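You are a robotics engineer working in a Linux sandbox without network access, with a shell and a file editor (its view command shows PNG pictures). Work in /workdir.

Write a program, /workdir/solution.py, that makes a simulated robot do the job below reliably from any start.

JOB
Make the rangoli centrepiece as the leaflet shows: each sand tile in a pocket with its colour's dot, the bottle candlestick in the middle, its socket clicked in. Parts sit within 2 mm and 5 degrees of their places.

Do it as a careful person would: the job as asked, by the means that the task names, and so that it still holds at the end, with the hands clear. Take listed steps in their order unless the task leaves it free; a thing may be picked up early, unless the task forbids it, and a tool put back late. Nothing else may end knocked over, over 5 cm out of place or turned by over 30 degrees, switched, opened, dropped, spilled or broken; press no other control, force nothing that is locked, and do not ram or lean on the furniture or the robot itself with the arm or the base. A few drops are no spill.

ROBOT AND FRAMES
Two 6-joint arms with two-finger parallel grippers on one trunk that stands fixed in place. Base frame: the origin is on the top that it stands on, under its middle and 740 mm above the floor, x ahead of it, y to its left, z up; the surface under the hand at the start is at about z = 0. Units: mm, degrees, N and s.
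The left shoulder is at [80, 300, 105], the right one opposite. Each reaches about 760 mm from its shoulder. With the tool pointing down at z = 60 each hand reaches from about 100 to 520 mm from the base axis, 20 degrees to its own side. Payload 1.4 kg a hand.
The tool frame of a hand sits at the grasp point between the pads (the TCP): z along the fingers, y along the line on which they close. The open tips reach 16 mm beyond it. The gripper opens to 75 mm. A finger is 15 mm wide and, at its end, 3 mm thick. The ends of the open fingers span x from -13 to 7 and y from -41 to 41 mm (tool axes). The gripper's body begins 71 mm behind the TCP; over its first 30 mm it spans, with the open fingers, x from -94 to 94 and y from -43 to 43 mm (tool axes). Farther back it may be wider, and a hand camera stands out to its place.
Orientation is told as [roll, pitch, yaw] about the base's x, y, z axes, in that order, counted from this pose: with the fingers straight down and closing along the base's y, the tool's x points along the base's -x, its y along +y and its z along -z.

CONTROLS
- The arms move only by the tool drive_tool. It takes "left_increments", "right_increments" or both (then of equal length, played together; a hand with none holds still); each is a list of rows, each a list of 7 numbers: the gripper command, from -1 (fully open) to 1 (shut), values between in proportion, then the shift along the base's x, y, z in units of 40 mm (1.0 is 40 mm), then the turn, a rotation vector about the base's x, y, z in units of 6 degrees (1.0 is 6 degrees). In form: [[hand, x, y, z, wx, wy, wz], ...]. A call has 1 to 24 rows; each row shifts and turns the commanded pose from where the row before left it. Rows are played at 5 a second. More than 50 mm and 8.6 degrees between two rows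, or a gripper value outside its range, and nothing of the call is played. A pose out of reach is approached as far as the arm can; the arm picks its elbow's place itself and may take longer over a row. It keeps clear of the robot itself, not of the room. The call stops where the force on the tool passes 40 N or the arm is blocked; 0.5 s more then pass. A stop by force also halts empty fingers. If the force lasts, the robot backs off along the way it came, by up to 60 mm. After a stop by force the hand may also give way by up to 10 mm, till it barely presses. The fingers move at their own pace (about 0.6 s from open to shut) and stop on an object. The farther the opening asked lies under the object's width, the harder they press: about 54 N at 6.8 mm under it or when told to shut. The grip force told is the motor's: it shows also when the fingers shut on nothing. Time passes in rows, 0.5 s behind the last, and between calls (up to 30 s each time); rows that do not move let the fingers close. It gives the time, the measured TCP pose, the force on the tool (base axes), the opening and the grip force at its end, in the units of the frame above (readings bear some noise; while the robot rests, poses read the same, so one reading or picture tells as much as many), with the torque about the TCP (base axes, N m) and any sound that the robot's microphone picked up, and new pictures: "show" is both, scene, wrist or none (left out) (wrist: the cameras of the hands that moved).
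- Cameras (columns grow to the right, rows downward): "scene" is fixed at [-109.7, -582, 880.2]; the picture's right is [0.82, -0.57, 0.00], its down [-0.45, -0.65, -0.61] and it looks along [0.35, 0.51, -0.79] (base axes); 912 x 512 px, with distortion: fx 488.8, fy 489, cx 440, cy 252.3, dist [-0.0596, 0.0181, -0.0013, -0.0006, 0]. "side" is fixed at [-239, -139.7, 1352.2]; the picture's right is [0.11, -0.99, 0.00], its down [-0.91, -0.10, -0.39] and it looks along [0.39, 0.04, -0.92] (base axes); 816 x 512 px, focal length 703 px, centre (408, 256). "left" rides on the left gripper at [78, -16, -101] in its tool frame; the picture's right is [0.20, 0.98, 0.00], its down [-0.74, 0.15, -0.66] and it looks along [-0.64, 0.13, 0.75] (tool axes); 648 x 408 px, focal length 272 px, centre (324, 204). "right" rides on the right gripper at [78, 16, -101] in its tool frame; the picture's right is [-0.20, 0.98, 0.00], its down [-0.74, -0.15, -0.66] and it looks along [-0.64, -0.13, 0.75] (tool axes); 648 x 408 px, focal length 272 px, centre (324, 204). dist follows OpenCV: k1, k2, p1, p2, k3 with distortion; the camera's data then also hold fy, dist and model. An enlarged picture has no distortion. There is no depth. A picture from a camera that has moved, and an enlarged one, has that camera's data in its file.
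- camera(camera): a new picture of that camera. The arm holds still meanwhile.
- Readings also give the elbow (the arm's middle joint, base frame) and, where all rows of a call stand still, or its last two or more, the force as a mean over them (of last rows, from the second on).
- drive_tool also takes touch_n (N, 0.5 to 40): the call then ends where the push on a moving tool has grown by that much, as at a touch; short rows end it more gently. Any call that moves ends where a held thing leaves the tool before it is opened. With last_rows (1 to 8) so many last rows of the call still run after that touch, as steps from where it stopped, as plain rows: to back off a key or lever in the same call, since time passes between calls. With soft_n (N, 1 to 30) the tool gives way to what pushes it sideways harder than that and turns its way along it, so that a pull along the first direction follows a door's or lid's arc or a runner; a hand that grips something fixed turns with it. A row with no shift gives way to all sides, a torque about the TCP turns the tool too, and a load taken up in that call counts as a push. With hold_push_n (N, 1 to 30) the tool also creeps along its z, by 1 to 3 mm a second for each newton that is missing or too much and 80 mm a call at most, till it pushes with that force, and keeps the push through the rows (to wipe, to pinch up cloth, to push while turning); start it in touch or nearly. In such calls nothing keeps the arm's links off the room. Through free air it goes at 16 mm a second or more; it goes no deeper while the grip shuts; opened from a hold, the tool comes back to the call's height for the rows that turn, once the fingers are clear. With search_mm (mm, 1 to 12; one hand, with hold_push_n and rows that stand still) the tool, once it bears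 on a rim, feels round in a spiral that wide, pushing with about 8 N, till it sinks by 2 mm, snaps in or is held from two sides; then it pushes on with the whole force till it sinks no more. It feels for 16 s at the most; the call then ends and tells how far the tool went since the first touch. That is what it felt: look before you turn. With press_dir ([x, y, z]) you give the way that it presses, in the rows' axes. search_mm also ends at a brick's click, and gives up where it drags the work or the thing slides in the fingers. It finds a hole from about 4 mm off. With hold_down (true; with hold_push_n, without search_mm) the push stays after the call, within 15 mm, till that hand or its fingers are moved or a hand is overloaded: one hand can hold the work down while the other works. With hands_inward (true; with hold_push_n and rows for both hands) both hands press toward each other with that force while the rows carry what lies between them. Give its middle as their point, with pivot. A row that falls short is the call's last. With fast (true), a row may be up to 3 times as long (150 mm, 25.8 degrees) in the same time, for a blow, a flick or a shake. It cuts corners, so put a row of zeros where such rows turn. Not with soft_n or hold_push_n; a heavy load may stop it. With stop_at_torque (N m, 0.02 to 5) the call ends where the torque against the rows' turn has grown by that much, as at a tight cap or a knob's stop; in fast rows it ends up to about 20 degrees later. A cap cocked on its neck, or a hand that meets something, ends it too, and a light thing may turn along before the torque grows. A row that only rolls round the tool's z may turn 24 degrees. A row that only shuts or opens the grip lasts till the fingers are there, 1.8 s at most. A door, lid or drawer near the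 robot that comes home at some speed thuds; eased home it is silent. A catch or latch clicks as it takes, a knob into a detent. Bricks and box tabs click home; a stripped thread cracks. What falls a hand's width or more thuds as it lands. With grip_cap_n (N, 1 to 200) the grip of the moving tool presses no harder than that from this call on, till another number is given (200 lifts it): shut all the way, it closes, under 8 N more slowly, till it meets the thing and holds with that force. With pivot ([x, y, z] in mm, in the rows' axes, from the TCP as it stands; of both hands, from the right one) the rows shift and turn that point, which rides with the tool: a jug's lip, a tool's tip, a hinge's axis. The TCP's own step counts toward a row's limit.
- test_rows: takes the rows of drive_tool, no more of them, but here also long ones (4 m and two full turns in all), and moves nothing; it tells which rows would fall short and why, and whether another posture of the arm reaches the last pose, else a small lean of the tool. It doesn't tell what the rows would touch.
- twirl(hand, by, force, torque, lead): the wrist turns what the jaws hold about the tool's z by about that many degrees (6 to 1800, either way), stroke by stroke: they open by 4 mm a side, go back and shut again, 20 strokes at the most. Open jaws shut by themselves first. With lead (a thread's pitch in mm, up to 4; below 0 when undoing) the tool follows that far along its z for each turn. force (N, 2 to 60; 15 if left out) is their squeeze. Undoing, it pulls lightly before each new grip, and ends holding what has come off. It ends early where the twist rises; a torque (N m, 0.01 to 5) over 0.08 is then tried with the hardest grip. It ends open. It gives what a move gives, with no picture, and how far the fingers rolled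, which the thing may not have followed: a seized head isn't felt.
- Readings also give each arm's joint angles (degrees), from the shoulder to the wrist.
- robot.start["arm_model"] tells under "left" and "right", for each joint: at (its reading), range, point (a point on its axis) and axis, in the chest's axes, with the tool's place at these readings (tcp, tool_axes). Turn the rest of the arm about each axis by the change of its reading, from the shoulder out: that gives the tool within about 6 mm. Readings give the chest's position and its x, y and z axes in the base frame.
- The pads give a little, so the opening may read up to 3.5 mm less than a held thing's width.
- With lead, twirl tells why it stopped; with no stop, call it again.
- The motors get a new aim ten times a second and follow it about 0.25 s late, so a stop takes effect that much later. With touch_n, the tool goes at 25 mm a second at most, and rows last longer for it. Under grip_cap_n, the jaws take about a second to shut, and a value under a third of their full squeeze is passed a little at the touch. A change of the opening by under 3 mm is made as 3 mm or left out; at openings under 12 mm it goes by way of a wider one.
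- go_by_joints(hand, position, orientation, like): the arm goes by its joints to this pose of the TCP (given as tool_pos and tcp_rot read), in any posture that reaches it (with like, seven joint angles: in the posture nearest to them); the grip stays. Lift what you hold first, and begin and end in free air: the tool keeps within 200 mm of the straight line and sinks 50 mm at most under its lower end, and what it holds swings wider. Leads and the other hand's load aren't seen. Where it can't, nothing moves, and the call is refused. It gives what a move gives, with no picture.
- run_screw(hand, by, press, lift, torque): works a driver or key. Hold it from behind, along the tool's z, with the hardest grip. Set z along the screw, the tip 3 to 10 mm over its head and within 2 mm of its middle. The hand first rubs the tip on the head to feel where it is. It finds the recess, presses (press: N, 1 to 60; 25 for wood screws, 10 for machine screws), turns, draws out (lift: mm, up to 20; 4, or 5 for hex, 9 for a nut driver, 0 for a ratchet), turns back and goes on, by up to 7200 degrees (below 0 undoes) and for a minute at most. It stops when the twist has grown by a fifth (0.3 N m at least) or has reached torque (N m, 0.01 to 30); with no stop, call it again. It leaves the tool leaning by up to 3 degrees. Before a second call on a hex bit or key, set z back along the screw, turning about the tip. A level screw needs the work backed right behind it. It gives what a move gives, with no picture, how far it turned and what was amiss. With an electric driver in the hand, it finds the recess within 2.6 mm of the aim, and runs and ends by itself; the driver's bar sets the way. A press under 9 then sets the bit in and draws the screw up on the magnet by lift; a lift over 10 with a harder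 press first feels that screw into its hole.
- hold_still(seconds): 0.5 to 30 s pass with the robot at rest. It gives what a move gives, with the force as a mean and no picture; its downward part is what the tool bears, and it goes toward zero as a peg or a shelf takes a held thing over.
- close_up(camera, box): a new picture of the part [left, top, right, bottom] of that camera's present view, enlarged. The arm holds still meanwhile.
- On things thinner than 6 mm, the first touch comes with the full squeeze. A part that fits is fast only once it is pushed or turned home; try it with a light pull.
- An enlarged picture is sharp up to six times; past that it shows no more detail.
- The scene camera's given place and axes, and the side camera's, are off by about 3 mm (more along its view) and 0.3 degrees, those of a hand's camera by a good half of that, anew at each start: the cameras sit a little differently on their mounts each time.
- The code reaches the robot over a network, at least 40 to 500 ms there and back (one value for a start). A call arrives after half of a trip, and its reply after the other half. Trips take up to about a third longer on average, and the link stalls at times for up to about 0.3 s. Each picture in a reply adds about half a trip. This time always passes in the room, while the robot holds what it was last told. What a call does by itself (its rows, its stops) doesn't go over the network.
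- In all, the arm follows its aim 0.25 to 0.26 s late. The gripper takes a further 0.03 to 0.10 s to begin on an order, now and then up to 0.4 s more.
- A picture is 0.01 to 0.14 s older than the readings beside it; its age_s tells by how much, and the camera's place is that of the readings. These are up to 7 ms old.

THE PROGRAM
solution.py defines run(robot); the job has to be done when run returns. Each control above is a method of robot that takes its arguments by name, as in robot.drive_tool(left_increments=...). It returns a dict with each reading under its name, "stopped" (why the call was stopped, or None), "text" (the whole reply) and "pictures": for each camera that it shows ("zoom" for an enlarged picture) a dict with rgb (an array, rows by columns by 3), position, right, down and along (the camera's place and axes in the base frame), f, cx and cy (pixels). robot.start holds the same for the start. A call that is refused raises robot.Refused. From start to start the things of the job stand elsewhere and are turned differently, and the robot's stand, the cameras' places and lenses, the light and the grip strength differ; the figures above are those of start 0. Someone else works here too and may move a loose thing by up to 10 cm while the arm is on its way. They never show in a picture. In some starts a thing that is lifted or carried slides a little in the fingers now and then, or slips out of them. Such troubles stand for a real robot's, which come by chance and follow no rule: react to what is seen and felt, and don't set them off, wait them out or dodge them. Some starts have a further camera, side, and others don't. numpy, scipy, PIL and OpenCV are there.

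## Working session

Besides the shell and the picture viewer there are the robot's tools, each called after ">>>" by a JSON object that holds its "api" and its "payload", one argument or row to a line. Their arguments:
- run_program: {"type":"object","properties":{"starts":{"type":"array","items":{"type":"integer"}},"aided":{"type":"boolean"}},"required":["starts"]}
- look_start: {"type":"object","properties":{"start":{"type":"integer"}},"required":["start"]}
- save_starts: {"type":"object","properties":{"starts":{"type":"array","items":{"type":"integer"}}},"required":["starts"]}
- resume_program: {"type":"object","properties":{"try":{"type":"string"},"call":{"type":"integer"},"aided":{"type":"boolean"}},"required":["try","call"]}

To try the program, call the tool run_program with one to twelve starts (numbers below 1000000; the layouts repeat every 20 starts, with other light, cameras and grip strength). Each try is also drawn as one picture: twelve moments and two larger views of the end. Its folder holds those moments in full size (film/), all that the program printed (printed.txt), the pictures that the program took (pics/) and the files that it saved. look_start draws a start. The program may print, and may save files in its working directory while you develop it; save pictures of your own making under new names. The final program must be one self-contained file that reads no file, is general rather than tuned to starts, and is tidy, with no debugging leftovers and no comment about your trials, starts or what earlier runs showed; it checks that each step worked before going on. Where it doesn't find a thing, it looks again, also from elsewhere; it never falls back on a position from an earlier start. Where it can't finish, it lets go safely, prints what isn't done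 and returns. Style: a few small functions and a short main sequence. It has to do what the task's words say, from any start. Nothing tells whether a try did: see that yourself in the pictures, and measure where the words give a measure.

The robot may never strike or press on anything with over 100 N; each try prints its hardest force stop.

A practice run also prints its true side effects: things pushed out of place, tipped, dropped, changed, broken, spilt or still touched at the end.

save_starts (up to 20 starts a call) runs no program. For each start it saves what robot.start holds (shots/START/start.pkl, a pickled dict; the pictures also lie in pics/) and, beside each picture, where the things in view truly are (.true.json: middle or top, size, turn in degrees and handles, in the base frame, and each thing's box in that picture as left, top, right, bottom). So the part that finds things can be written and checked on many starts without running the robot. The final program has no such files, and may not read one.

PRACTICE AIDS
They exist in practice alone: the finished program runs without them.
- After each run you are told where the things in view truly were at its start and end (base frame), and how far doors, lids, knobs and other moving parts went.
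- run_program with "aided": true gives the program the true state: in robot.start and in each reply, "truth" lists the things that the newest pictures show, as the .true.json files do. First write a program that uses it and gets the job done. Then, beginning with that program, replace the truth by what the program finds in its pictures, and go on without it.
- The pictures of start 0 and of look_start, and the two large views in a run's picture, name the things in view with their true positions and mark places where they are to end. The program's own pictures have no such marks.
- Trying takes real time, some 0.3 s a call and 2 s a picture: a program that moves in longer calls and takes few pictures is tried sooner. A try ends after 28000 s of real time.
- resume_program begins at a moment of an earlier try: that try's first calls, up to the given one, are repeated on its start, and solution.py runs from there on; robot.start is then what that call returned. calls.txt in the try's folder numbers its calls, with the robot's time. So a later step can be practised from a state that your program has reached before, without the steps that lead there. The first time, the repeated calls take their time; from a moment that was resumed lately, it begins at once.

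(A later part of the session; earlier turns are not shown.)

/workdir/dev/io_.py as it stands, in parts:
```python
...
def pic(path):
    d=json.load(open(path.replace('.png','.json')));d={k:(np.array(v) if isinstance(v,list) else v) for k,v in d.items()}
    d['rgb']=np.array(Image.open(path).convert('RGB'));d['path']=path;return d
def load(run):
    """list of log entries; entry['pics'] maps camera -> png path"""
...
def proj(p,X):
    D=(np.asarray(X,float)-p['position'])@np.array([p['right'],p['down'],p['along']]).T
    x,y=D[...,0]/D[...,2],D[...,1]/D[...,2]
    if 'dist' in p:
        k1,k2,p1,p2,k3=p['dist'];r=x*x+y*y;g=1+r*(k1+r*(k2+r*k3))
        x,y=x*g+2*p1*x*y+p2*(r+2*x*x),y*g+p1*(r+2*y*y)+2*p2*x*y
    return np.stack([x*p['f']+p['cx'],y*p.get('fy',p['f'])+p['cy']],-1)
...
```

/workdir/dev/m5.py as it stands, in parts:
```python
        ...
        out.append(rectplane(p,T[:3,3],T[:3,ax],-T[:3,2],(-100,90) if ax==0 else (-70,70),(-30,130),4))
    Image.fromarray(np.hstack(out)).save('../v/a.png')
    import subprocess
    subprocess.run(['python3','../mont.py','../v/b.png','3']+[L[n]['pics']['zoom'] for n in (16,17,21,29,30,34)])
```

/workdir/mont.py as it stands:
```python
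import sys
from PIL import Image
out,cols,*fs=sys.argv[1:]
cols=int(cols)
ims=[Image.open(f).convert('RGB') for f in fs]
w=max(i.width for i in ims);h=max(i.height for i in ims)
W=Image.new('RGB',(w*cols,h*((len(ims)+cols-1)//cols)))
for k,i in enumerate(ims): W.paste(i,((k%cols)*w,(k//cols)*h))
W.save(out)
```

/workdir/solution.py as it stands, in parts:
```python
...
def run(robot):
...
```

>>> {"api": "run_program", "payload": {
  "starts": [1,2,4,7,8,12,13,17]
}}

```text
start 1: the program ran to its end; ended at 36 s after 22 calls; force stops 0; side effects: none; picture: runs/007_start1/film.png
truly, at the start (base frame, mm): rangoli slate middle [244.0, -106.0, 10.0], turned 88.0 degrees; red petal tile middle [180.0, 122.0, 9.0], turned -98.0 degrees; yellow petal tile middle [349.0, 161.0, 15.0], turned 172.0 degrees; red petal tile middle [441.0, 219.0, 15.0], turned 9.0 degrees; yellow petal tile middle [266.0, 115.0, 15.0], turned 127.0 degrees; red petal tile middle [349.0, 277.0, 15.0], turned 9.0 degrees; yellow petal tile middle [412.0, 92.0, 15.0], turned -124.0 degrees; blue diamond tile middle [339.0, 78.0, 15.0], turned -173.0 degrees; white diamond tile middle [257.0, 277.0, 15.0], turned 6.0 degrees; blue diamond tile middle [470.0, 7.0, 9.0], turned 100.0 degrees; white diamond tile middle [194.0, 193.0, 9.0], turned 60.0 degrees; blue diamond tile middle [349.0, 219.0, 15.0], turned 6.0 degrees; white diamond tile middle [441.0, 277.0, 15.0], turned -4.0 degrees; striped stubby bottle middle [497.0, -390.0, 75.0], turned -123.0 degrees; orange neck ring middle [266.0, -357.0, 12.0], turned 23.0 degrees; drip dish middle [230.0, -464.0, 12.0], turned -165.0 degrees
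truly, at the end (base frame, mm): rangoli slate middle [244.0, -106.0, 10.0], turned 88.0 degrees; red petal tile middle [180.0, 122.0, 9.0], turned -98.0 degrees; yellow petal tile middle [349.0, 161.0, 15.0], turned 172.0 degrees; red petal tile middle [441.0, 219.0, 15.0], turned 9.0 degrees; yellow petal tile middle [266.0, 115.0, 15.0], turned 127.0 degrees; red petal tile middle [349.0, 277.0, 15.0], turned 9.0 degrees; yellow petal tile middle [412.0, 92.0, 15.0], turned -124.0 degrees; blue diamond tile middle [339.0, 78.0, 15.0], turned -173.0 degrees; white diamond tile middle [257.0, 277.0, 15.0], turned 6.0 degrees; blue diamond tile middle [470.0, 7.0, 9.0], turned 100.0 degrees; white diamond tile middle [194.0, 193.0, 9.0], turned 60.0 degrees; blue diamond tile middle [349.0, 219.0, 15.0], turned 6.0 degrees; white diamond tile middle [441.0, 277.0, 15.0], turned -4.0 degrees; striped stubby bottle middle [497.0, -390.0, 75.0], turned -123.0 degrees; orange neck ring middle [266.0, -357.0, 12.0], turned 23.0 degrees; drip dish middle [230.0, -464.0, 12.0], turned -165.0 degrees
42.474767446517944 07:53:06

start 2: the program ran to its end; ended at 47 s after 22 calls; force stops 0; side effects: none; picture: runs/007_start2/film.png
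truly, at the start (base frame, mm): rangoli slate middle [369.0, -57.0, 10.0], turned 85.0 degrees; red petal tile middle [264.0, 263.0, 15.0], turned -8.0 degrees; yellow petal tile middle [356.0, 204.0, 15.0], turned 172.0 degrees; red petal tile middle [448.0, 261.0, 15.0], turned 9.0 degrees; yellow petal tile middle [264.0, 147.0, 15.0], turned 176.0 degrees; red petal tile middle [357.0, 320.0, 15.0], turned 9.0 degrees; yellow petal tile middle [448.0, 145.0, 15.0], turned -8.0 degrees; blue diamond tile middle [194.0, 65.0, 9.0], turned 86.0 degrees; white diamond tile middle [265.0, 321.0, 15.0], turned 6.0 degrees; blue diamond tile middle [448.0, 203.0, 15.0], turned 6.0 degrees; white diamond tile middle [201.0, 177.0, 9.0], turned 119.0 degrees; blue diamond tile middle [356.0, 262.0, 15.0], turned 6.0 degrees; white diamond tile middle [449.0, 319.0, 15.0], turned -4.0 degrees; striped stubby bottle middle [425.0, -291.0, 81.0], turned -90.0 degrees; orange neck ring middle [324.0, -277.0, 12.0], turned -21.0 degrees; drip dish middle [304.0, -401.0, 12.0], turned -90.0 degrees
truly, at the end (base frame, mm): rangoli slate middle [369.0, -57.0, 10.0], turned 85.0 degrees; red petal tile middle [264.0, 263.0, 15.0], turned -8.0 degrees; yellow petal tile middle [356.0, 204.0, 15.0], turned 172.0 degrees; red petal tile middle [448.0, 261.0, 15.0], turned 9.0 degrees; yellow petal tile middle [264.0, 147.0, 15.0], turned 176.0 degrees; red petal tile middle [357.0, 320.0, 15.0], turned 9.0 degrees; yellow petal tile middle [448.0, 145.0, 15.0], turned -8.0 degrees; blue diamond tile middle [194.0, 65.0, 9.0], turned 86.0 degrees; white diamond tile middle [265.0, 321.0, 15.0], turned 6.0 degrees; blue diamond tile middle [448.0, 203.0, 15.0], turned 6.0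 degrees; white diamond tile middle [201.0, 177.0, 9.0], turned 119.0 degrees; blue diamond tile middle [356.0, 262.0, 15.0], turned 6.0 degrees; white diamond tile middle [449.0, 319.0, 15.0], turned -4.0 degrees; striped stubby bottle middle [425.0, -291.0, 81.0], turned -90.0 degrees; orange neck ring middle [324.0, -277.0, 12.0], turned -21.0 degrees; drip dish middle [304.0, -401.0, 12.0], turned -90.0 degrees
45.82862997055054 07:53:29

start 4: the program ran to its end; ended at 38 s after 22 calls; force stops 0; side effects: none; picture: runs/007_start4/film.png
truly, at the start (base frame, mm): rangoli slate middle [269.0, -104.0, 10.0], turned -86.0 degrees; red petal tile middle [257.0, 214.0, 15.0], turned -4.0 degrees; yellow petal tile middle [353.0, 162.0, 15.0], turned 176.0 degrees; red petal tile middle [441.0, 226.0, 15.0], turned 13.0 degrees; yellow petal tile middle [265.0, 98.0, 15.0], turned 180.0 degrees; red petal tile middle [345.0, 278.0, 15.0], turned 13.0 degrees; yellow petal tile middle [448.0, 110.0, 15.0], turned -4.0 degrees; blue diamond tile middle [357.0, 104.0, 15.0], turned 7.0 degrees; white diamond tile middle [253.0, 272.0, 15.0], turned 10.0 degrees; blue diamond tile middle [515.0, 279.0, 9.0], turned 58.0 degrees; white diamond tile middle [261.0, 156.0, 15.0], turned 7.0 degrees; blue diamond tile middle [349.0, 220.0, 15.0], turned 10.0 degrees; white diamond tile middle [437.0, 284.0, 15.0], turned 0.0 degrees; striped stubby bottle middle [498.0, -389.0, 75.0], turned 41.0 degrees; orange neck ring middle [371.0, -342.0, 12.0], turned 1.0 degrees; drip dish middle [335.0, -439.0, 12.0], turned 38.0 degrees
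truly, at the end (base frame, mm): rangoli slate middle [269.0, -104.0, 10.0], turned -86.0 degrees; red petal tile middle [257.0, 214.0, 15.0], turned -4.0 degrees; yellow petal tile middle [353.0, 162.0, 15.0], turned 176.0 degrees; red petal tile middle [441.0, 226.0, 15.0], turned 13.0 degrees; yellow petal tile middle [265.0, 98.0, 15.0], turned 180.0 degrees; red petal tile middle [345.0, 278.0, 15.0], turned 13.0 degrees; yellow petal tile middle [448.0, 110.0, 15.0], turned -4.0 degrees; blue diamond tile middle [357.0, 104.0, 15.0], turned 7.0 degrees; white diamond tile middle [253.0, 272.0, 15.0], turned 10.0 degrees; blue diamond tile middle [515.0, 279.0, 9.0], turned 58.0 degrees; white diamond tile middle [261.0, 156.0, 15.0], turned 7.0 degrees; blue diamond tile middle [349.0, 220.0, 15.0], turned 10.0 degrees; white diamond tile middle [437.0, 284.0, 15.0], turned 0.0 degrees; striped stubby bottle middle [498.0, -389.0, 75.0], turned 41.0 degrees; orange neck ring middle [371.0, -342.0, 12.0], turned 1.0 degrees; drip dish middle [335.0, -439.0, 12.0], turned 38.0 degrees
39.91809320449829 07:53:23

start 7: the program ran to its end; ended at 42 s after 22 calls; force stops 0; side effects: none; picture: runs/007_start7/film.png
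truly, at the start (base frame, mm): rangoli slate middle [322.0, -228.0, 10.0], turned -89.0 degrees; red petal tile middle [257.0, 119.0, 15.0], turned -8.0 degrees; yellow petal tile middle [349.0, 61.0, 15.0], turned 172.0 degrees; red petal tile middle [441.0, 119.0, 15.0], turned 9.0 degrees; yellow petal tile middle [238.0, -19.0, 15.0], turned 174.0 degrees; red petal tile middle [349.0, 177.0, 15.0], turned 9.0 degrees; yellow petal tile middle [441.0, 3.0, 15.0], turned -8.0 degrees; blue diamond tile middle [349.0, 3.0, 15.0], turned 3.0 degrees; white diamond tile middle [257.0, 177.0, 15.0], turned 6.0 degrees; blue diamond tile middle [486.0, -75.0, 9.0], turned 133.0 degrees; white diamond tile middle [264.0, 36.0, 15.0], turned 120.0 degrees; blue diamond tile middle [349.0, 119.0, 15.0], turned 6.0 degrees; white diamond tile middle [441.0, 177.0, 15.0], turned -4.0 degrees; striped stubby bottle middle [516.0, -509.0, 75.0], turned -118.0 degrees; orange neck ring middle [233.0, -486.0, 12.0], turned 133.0 degrees; drip dish middle [250.0, -586.0, 12.0], turned -92.0 degrees
truly, at the end (base frame, mm): rangoli slate middle [322.0, -228.0, 10.0], turned -89.0 degrees; red petal tile middle [257.0, 119.0, 15.0], turned -8.0 degrees; yellow petal tile middle [349.0, 61.0, 15.0], turned 172.0 degrees; red petal tile middle [441.0, 119.0, 15.0], turned 9.0 degrees; yellow petal tile middle [238.0, -19.0, 15.0], turned 174.0 degrees; red petal tile middle [349.0, 177.0, 15.0], turned 9.0 degrees; yellow petal tile middle [441.0, 3.0, 15.0], turned -8.0 degrees; blue diamond tile middle [349.0, 3.0, 15.0], turned 3.0 degrees; white diamond tile middle [257.0, 177.0, 15.0], turned 6.0 degrees; blue diamond tile middle [486.0, -75.0, 9.0], turned 133.0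 degrees; white diamond tile middle [264.0, 36.0, 15.0], turned 120.0 degrees; blue diamond tile middle [349.0, 119.0, 15.0], turned 6.0 degrees; white diamond tile middle [441.0, 177.0, 15.0], turned -4.0 degrees; striped stubby bottle middle [516.0, -509.0, 75.0], turned -118.0 degrees; orange neck ring middle [233.0, -486.0, 12.0], turned 133.0 degrees; drip dish middle [250.0, -586.0, 12.0], turned -92.0 degrees
45.67461919784546 07:53:12

start 8: the program ran to its end; ended at 36 s after 22 calls; force stops 0; side effects: none; picture: runs/007_start8/film.png
truly, at the start (base frame, mm): rangoli slate middle [275.0, -218.0, 10.0], turned 87.0 degrees; red petal tile middle [257.0, 119.0, 15.0], turned -8.0 degrees; yellow petal tile middle [349.0, 61.0, 15.0], turned 172.0 degrees; red petal tile middle [447.0, 140.0, 15.0], turned 89.0 degrees; yellow petal tile middle [265.0, 10.0, 15.0], turned 22.0 degrees; red petal tile middle [337.0, 134.0, 15.0], turned -83.0 degrees; yellow petal tile middle [427.0, -2.0, 15.0], turned 75.0 degrees; blue diamond tile middle [473.0, -100.0, 9.0], turned -174.0 degrees; white diamond tile middle [235.0, 181.0, 15.0], turned 94.0 degrees; blue diamond tile middle [441.0, 61.0, 15.0], turned 6.0 degrees; white diamond tile middle [257.0, 61.0, 15.0], turned 3.0 degrees; blue diamond tile middle [347.0, 9.0, 15.0], turned 29.0 degrees; white diamond tile middle [144.0, 84.0, 9.0], turned -103.0 degrees; striped stubby bottle middle [379.0, -501.0, 81.0], turned -24.0 degrees; orange neck ring middle [262.0, -458.0, 12.0], turned -92.0 degrees; drip dish middle [303.0, -587.0, 12.0], turned -75.0 degrees
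truly, at the end (base frame, mm): rangoli slate middle [275.0, -218.0, 10.0], turned 87.0 degrees; red petal tile middle [257.0, 119.0, 15.0], turned -8.0 degrees; yellow petal tile middle [349.0, 61.0, 15.0], turned 172.0 degrees; red petal tile middle [447.0, 140.0, 15.0], turned 89.0 degrees; yellow petal tile middle [265.0, 10.0, 15.0], turned 22.0 degrees; red petal tile middle [337.0, 134.0, 15.0], turned -83.0 degrees; yellow petal tile middle [427.0, -2.0, 15.0], turned 75.0 degrees; blue diamond tile middle [473.0, -100.0, 9.0], turned -174.0 degrees; white diamond tile middle [235.0, 181.0, 15.0], turned 94.0 degrees; blue diamond tile middle [441.0, 61.0, 15.0], turned 6.0 degrees; white diamond tile middle [257.0, 61.0, 15.0], turned 3.0 degrees; blue diamond tile middle [347.0, 9.0, 15.0], turned 29.0 degrees; white diamond tile middle [144.0, 84.0, 9.0], turned -103.0 degrees; striped stubby bottle middle [379.0, -501.0, 81.0], turned -24.0 degrees; orange neck ring middle [262.0, -458.0, 12.0], turned -92.0 degrees; drip dish middle [303.0, -587.0, 12.0], turned -75.0 degrees
40.38695168495178 07:53:21

start 12: the program ran to its end; ended at 41 s after 22 calls; force stops 0; side effects: none; picture: runs/007_start12/film.png
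truly, at the start (base frame, mm): rangoli slate middle [275.0, -105.0, 10.0], turned -90.0 degrees; red petal tile middle [298.0, 202.0, 15.0], turned -136.0 degrees; yellow petal tile middle [149.0, 3.0, 9.0], turned -108.0 degrees; red petal tile middle [372.0, 223.0, 15.0], turned -99.0 degrees; yellow petal tile middle [237.0, 94.0, 15.0], turned 136.0 degrees; red petal tile middle [303.0, 283.0, 15.0], turned 8.0 degrees; yellow petal tile middle [392.0, 108.0, 15.0], turned -9.0 degrees; blue diamond tile middle [305.0, 99.0, 15.0], turned 30.0 degrees; white diamond tile middle [443.0, 19.0, 9.0], turned 27.0 degrees; blue diamond tile middle [430.0, 174.0, 15.0], turned -52.0 degrees; white diamond tile middle [428.0, 231.0, 15.0], turned -143.0 degrees; blue diamond tile middle [223.0, 163.0, 15.0], turned 131.0 degrees; white diamond tile middle [438.0, 285.0, 15.0], turned -92.0 degrees; striped stubby bottle middle [304.0, -336.0, 81.0], turned -84.0 degrees; orange neck ring middle [435.0, -312.0, 6.0], turned 157.0 degrees; drip dish middle [222.0, -459.0, 12.0], turned 99.0 degrees
truly, at the end (base frame, mm): rangoli slate middle [275.0, -105.0, 10.0], turned -90.0 degrees; red petal tile middle [298.0, 202.0, 15.0], turned -136.0 degrees; yellow petal tile middle [149.0, 3.0, 9.0], turned -108.0 degrees; red petal tile middle [372.0, 223.0, 15.0], turned -99.0 degrees; yellow petal tile middle [237.0, 94.0, 15.0], turned 136.0 degrees; red petal tile middle [303.0, 283.0, 15.0], turned 8.0 degrees; yellow petal tile middle [392.0, 108.0, 15.0], turned -9.0 degrees; blue diamond tile middle [305.0, 99.0, 15.0], turned 30.0 degrees; white diamond tile middle [443.0, 19.0, 9.0], turned 27.0 degrees; blue diamond tile middle [430.0, 174.0, 15.0],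 turned -52.0 degrees; white diamond tile middle [428.0, 231.0, 15.0], turned -143.0 degrees; blue diamond tile middle [223.0, 163.0, 15.0], turned 131.0 degrees; white diamond tile middle [438.0, 285.0, 15.0], turned -92.0 degrees; striped stubby bottle middle [304.0, -336.0, 81.0], turned -84.0 degrees; orange neck ring middle [435.0, -312.0, 6.0], turned 157.0 degrees; drip dish middle [222.0, -459.0, 12.0], turned 99.0 degrees
41.80249762535095 07:53:28

start 13: the program ran to its end; ended at 36 s after 22 calls; force stops 0; side effects: none; picture: runs/007_start13/film.png
truly, at the start (base frame, mm): rangoli slate middle [300.0, -73.0, 10.0], turned -87.0 degrees; red petal tile middle [257.0, 269.0, 15.0], turned -8.0 degrees; yellow petal tile middle [349.0, 211.0, 15.0], turned 172.0 degrees; red petal tile middle [441.0, 269.0, 15.0], turned 9.0 degrees; yellow petal tile middle [257.0, 153.0, 15.0], turned 176.0 degrees; red petal tile middle [349.0, 327.0, 15.0], turned 9.0 degrees; yellow petal tile middle [441.0, 153.0, 15.0], turned -8.0 degrees; blue diamond tile middle [326.0, 127.0, 15.0], turned 154.0 degrees; white diamond tile middle [257.0, 327.0, 15.0], turned 6.0 degrees; blue diamond tile middle [441.0, 211.0, 15.0], turned 6.0 degrees; white diamond tile middle [190.0, 247.0, 9.0], turned 45.0 degrees; blue diamond tile middle [349.0, 269.0, 15.0], turned 6.0 degrees; white diamond tile middle [441.0, 327.0, 15.0], turned -4.0 degrees; striped stubby bottle middle [385.0, -275.0, 81.0], turned -90.0 degrees; orange neck ring middle [319.0, -254.0, 12.0], turned 174.0 degrees; drip dish middle [241.0, -305.0, 12.0], turned -150.0 degrees
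truly, at the end (base frame, mm): rangoli slate middle [300.0, -73.0, 10.0], turned -87.0 degrees; red petal tile middle [257.0, 269.0, 15.0], turned -8.0 degrees; yellow petal tile middle [349.0, 211.0, 15.0], turned 172.0 degrees; red petal tile middle [441.0, 269.0, 15.0], turned 9.0 degrees; yellow petal tile middle [257.0, 153.0, 15.0], turned 176.0 degrees; red petal tile middle [349.0, 327.0, 15.0], turned 9.0 degrees; yellow petal tile middle [441.0, 153.0, 15.0], turned -8.0 degrees; blue diamond tile middle [326.0, 127.0, 15.0], turned 154.0 degrees; white diamond tile middle [257.0, 327.0, 15.0], turned 6.0 degrees; blue diamond tile middle [441.0, 211.0, 15.0], turned 6.0 degrees; white diamond tile middle [190.0, 247.0, 9.0], turned 45.0 degrees; blue diamond tile middle [349.0, 269.0, 15.0], turned 6.0 degrees; white diamond tile middle [441.0, 327.0, 15.0], turned -4.0 degrees; striped stubby bottle middle [385.0, -275.0, 81.0], turned -90.0 degrees; orange neck ring middle [319.0, -254.0, 12.0], turned 174.0 degrees; drip dish middle [241.0, -305.0, 12.0], turned -150.0 degrees
42.79230499267578 07:53:06

start 17: the program ran to its end; ended at 42 s after 22 calls; force stops 0; side effects: none; picture: runs/007_start17/film.png
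truly, at the start (base frame, mm): rangoli slate middle [231.0, 91.0, 10.0], turned 87.0 degrees; red petal tile middle [222.0, 411.0, 15.0], turned -2.0 degrees; yellow petal tile middle [320.0, 363.0, 15.0], turned 178.0 degrees; red petal tile middle [405.0, 430.0, 15.0], turned 15.0 degrees; yellow petal tile middle [234.0, 296.0, 15.0], turned -178.0 degrees; red petal tile middle [308.0, 478.0, 15.0], turned 15.0 degrees; yellow petal tile middle [417.0, 314.0, 15.0], turned -2.0 degrees; blue diamond tile middle [325.0, 305.0, 15.0], turned 9.0 degrees; white diamond tile middle [207.0, 472.0, 15.0], turned -23.0 degrees; blue diamond tile middle [411.0, 372.0, 15.0], turned 12.0 degrees; white diamond tile middle [228.0, 354.0, 15.0], turned 9.0 degrees; blue diamond tile middle [314.0, 421.0, 15.0], turned 12.0 degrees; white diamond tile middle [489.0, 206.0, 9.0], turned -93.0 degrees; striped stubby bottle middle [311.0, -134.0, 81.0], turned -87.0 degrees; orange neck ring middle [470.0, -192.0, 6.0], turned 77.0 degrees; drip dish middle [197.0, -255.0, 12.0], turned -87.0 degrees
truly, at the end (base frame, mm): rangoli slate middle [231.0, 91.0, 10.0], turned 87.0 degrees; red petal tile middle [222.0, 411.0, 15.0], turned -2.0 degrees; yellow petal tile middle [320.0, 363.0, 15.0], turned 178.0 degrees; red petal tile middle [405.0, 430.0, 15.0], turned 15.0 degrees; yellow petal tile middle [234.0, 296.0, 15.0], turned -178.0 degrees; red petal tile middle [308.0, 478.0, 15.0], turned 15.0 degrees; yellow petal tile middle [417.0, 314.0, 15.0], turned -2.0 degrees; blue diamond tile middle [325.0, 305.0, 15.0], turned 9.0 degrees; white diamond tile middle [207.0, 472.0, 15.0], turned -23.0 degrees; blue diamond tile middle [411.0, 372.0, 15.0], turned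 12.0 degrees; white diamond tile middle [228.0, 354.0, 15.0], turned 9.0 degrees; blue diamond tile middle [314.0, 421.0, 15.0], turned 12.0 degrees; white diamond tile middle [489.0, 206.0, 9.0], turned -93.0 degrees; striped stubby bottle middle [311.0, -134.0, 81.0], turned -87.0 degrees; orange neck ring middle [470.0, -192.0, 6.0], turned 77.0 degrees; drip dish middle [197.0, -255.0, 12.0], turned -87.0 degrees
47.269386291503906 07:53:09
```

```bash
cd /workdir; tail -n1 runs/0{07,08,09,10,11,12,13,14}*/printed.txt
```

```text
==> runs/007_start1/printed.txt <==
42.474767446517944 07:53:06

==> runs/007_start12/printed.txt <==
41.80249762535095 07:53:28

==> runs/007_start13/printed.txt <==
42.79230499267578 07:53:06

==> runs/007_start17/printed.txt <==
47.269386291503906 07:53:09

==> runs/007_start2/printed.txt <==
45.82862997055054 07:53:29

==> runs/007_start4/printed.txt <==
39.91809320449829 07:53:23

==> runs/007_start7/printed.txt <==
45.67461919784546 07:53:12

==> runs/007_start8/printed.txt <==
40.38695168495178 07:53:21tail: cannot open 'runs/008*/printed.txt' for reading: No such file or directory
tail: cannot open 'runs/009*/printed.txt' for reading: No such file or directory
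tail: cannot open 'runs/010*/printed.txt' for reading: No such file or directory
tail: cannot open 'runs/011*/printed.txt' for reading: No such file or directory
tail: cannot open 'runs/012*/printed.txt' for reading: No such file or directory
tail: cannot open 'runs/013*/printed.txt' for reading: No such file or directory
tail: cannot open 'runs/014*/printed.txt' for reading: No such file or directory
```

```bash
cd /workdir/dev; cat > m6.py <<'E'
from io_ import *
import cv2
out=[]
for s in (1,2,4,7,8,12,13,17):
    L=load(f'007_start{s}')
    X,Y=np.meshgrid(np.arange(700,80,-2.),np.arange(560,-700,-2.),indexing='ij')
    acc=np.zeros(X.shape+(3,),np.uint8)
    for e in L:
        if 'zoom' in e['pics']:
            p=pic(e['pics']['zoom']);uv=proj(p,np.stack([X,Y,0*X+6],-1)).astype(np.float32)
            im=cv2.remap(p['rgb'],uv[...,0],uv[...,1],cv2.INTER_LINEAR);m=im.sum(2)>acc.sum(2)*3;acc[m]=im[m]
    cv2.putText(acc,str(s),(5,20),0,.7,(255,0,255),2);out.append(acc)
out.append(out[0]*0)
Image.fromarray(np.vstack([np.hstack(out[i:i+3]) for i in(0,3,6)])).save('../v/a.png')
L=load('007_start2')
import subprocess
subprocess.run(['python3','../mont.py','../v/b.png','3']+[e['pics']['right'] for e in L[1:] if 'right' in e['pics']])
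E
python3 m6.py
```

```text
(no output)
```

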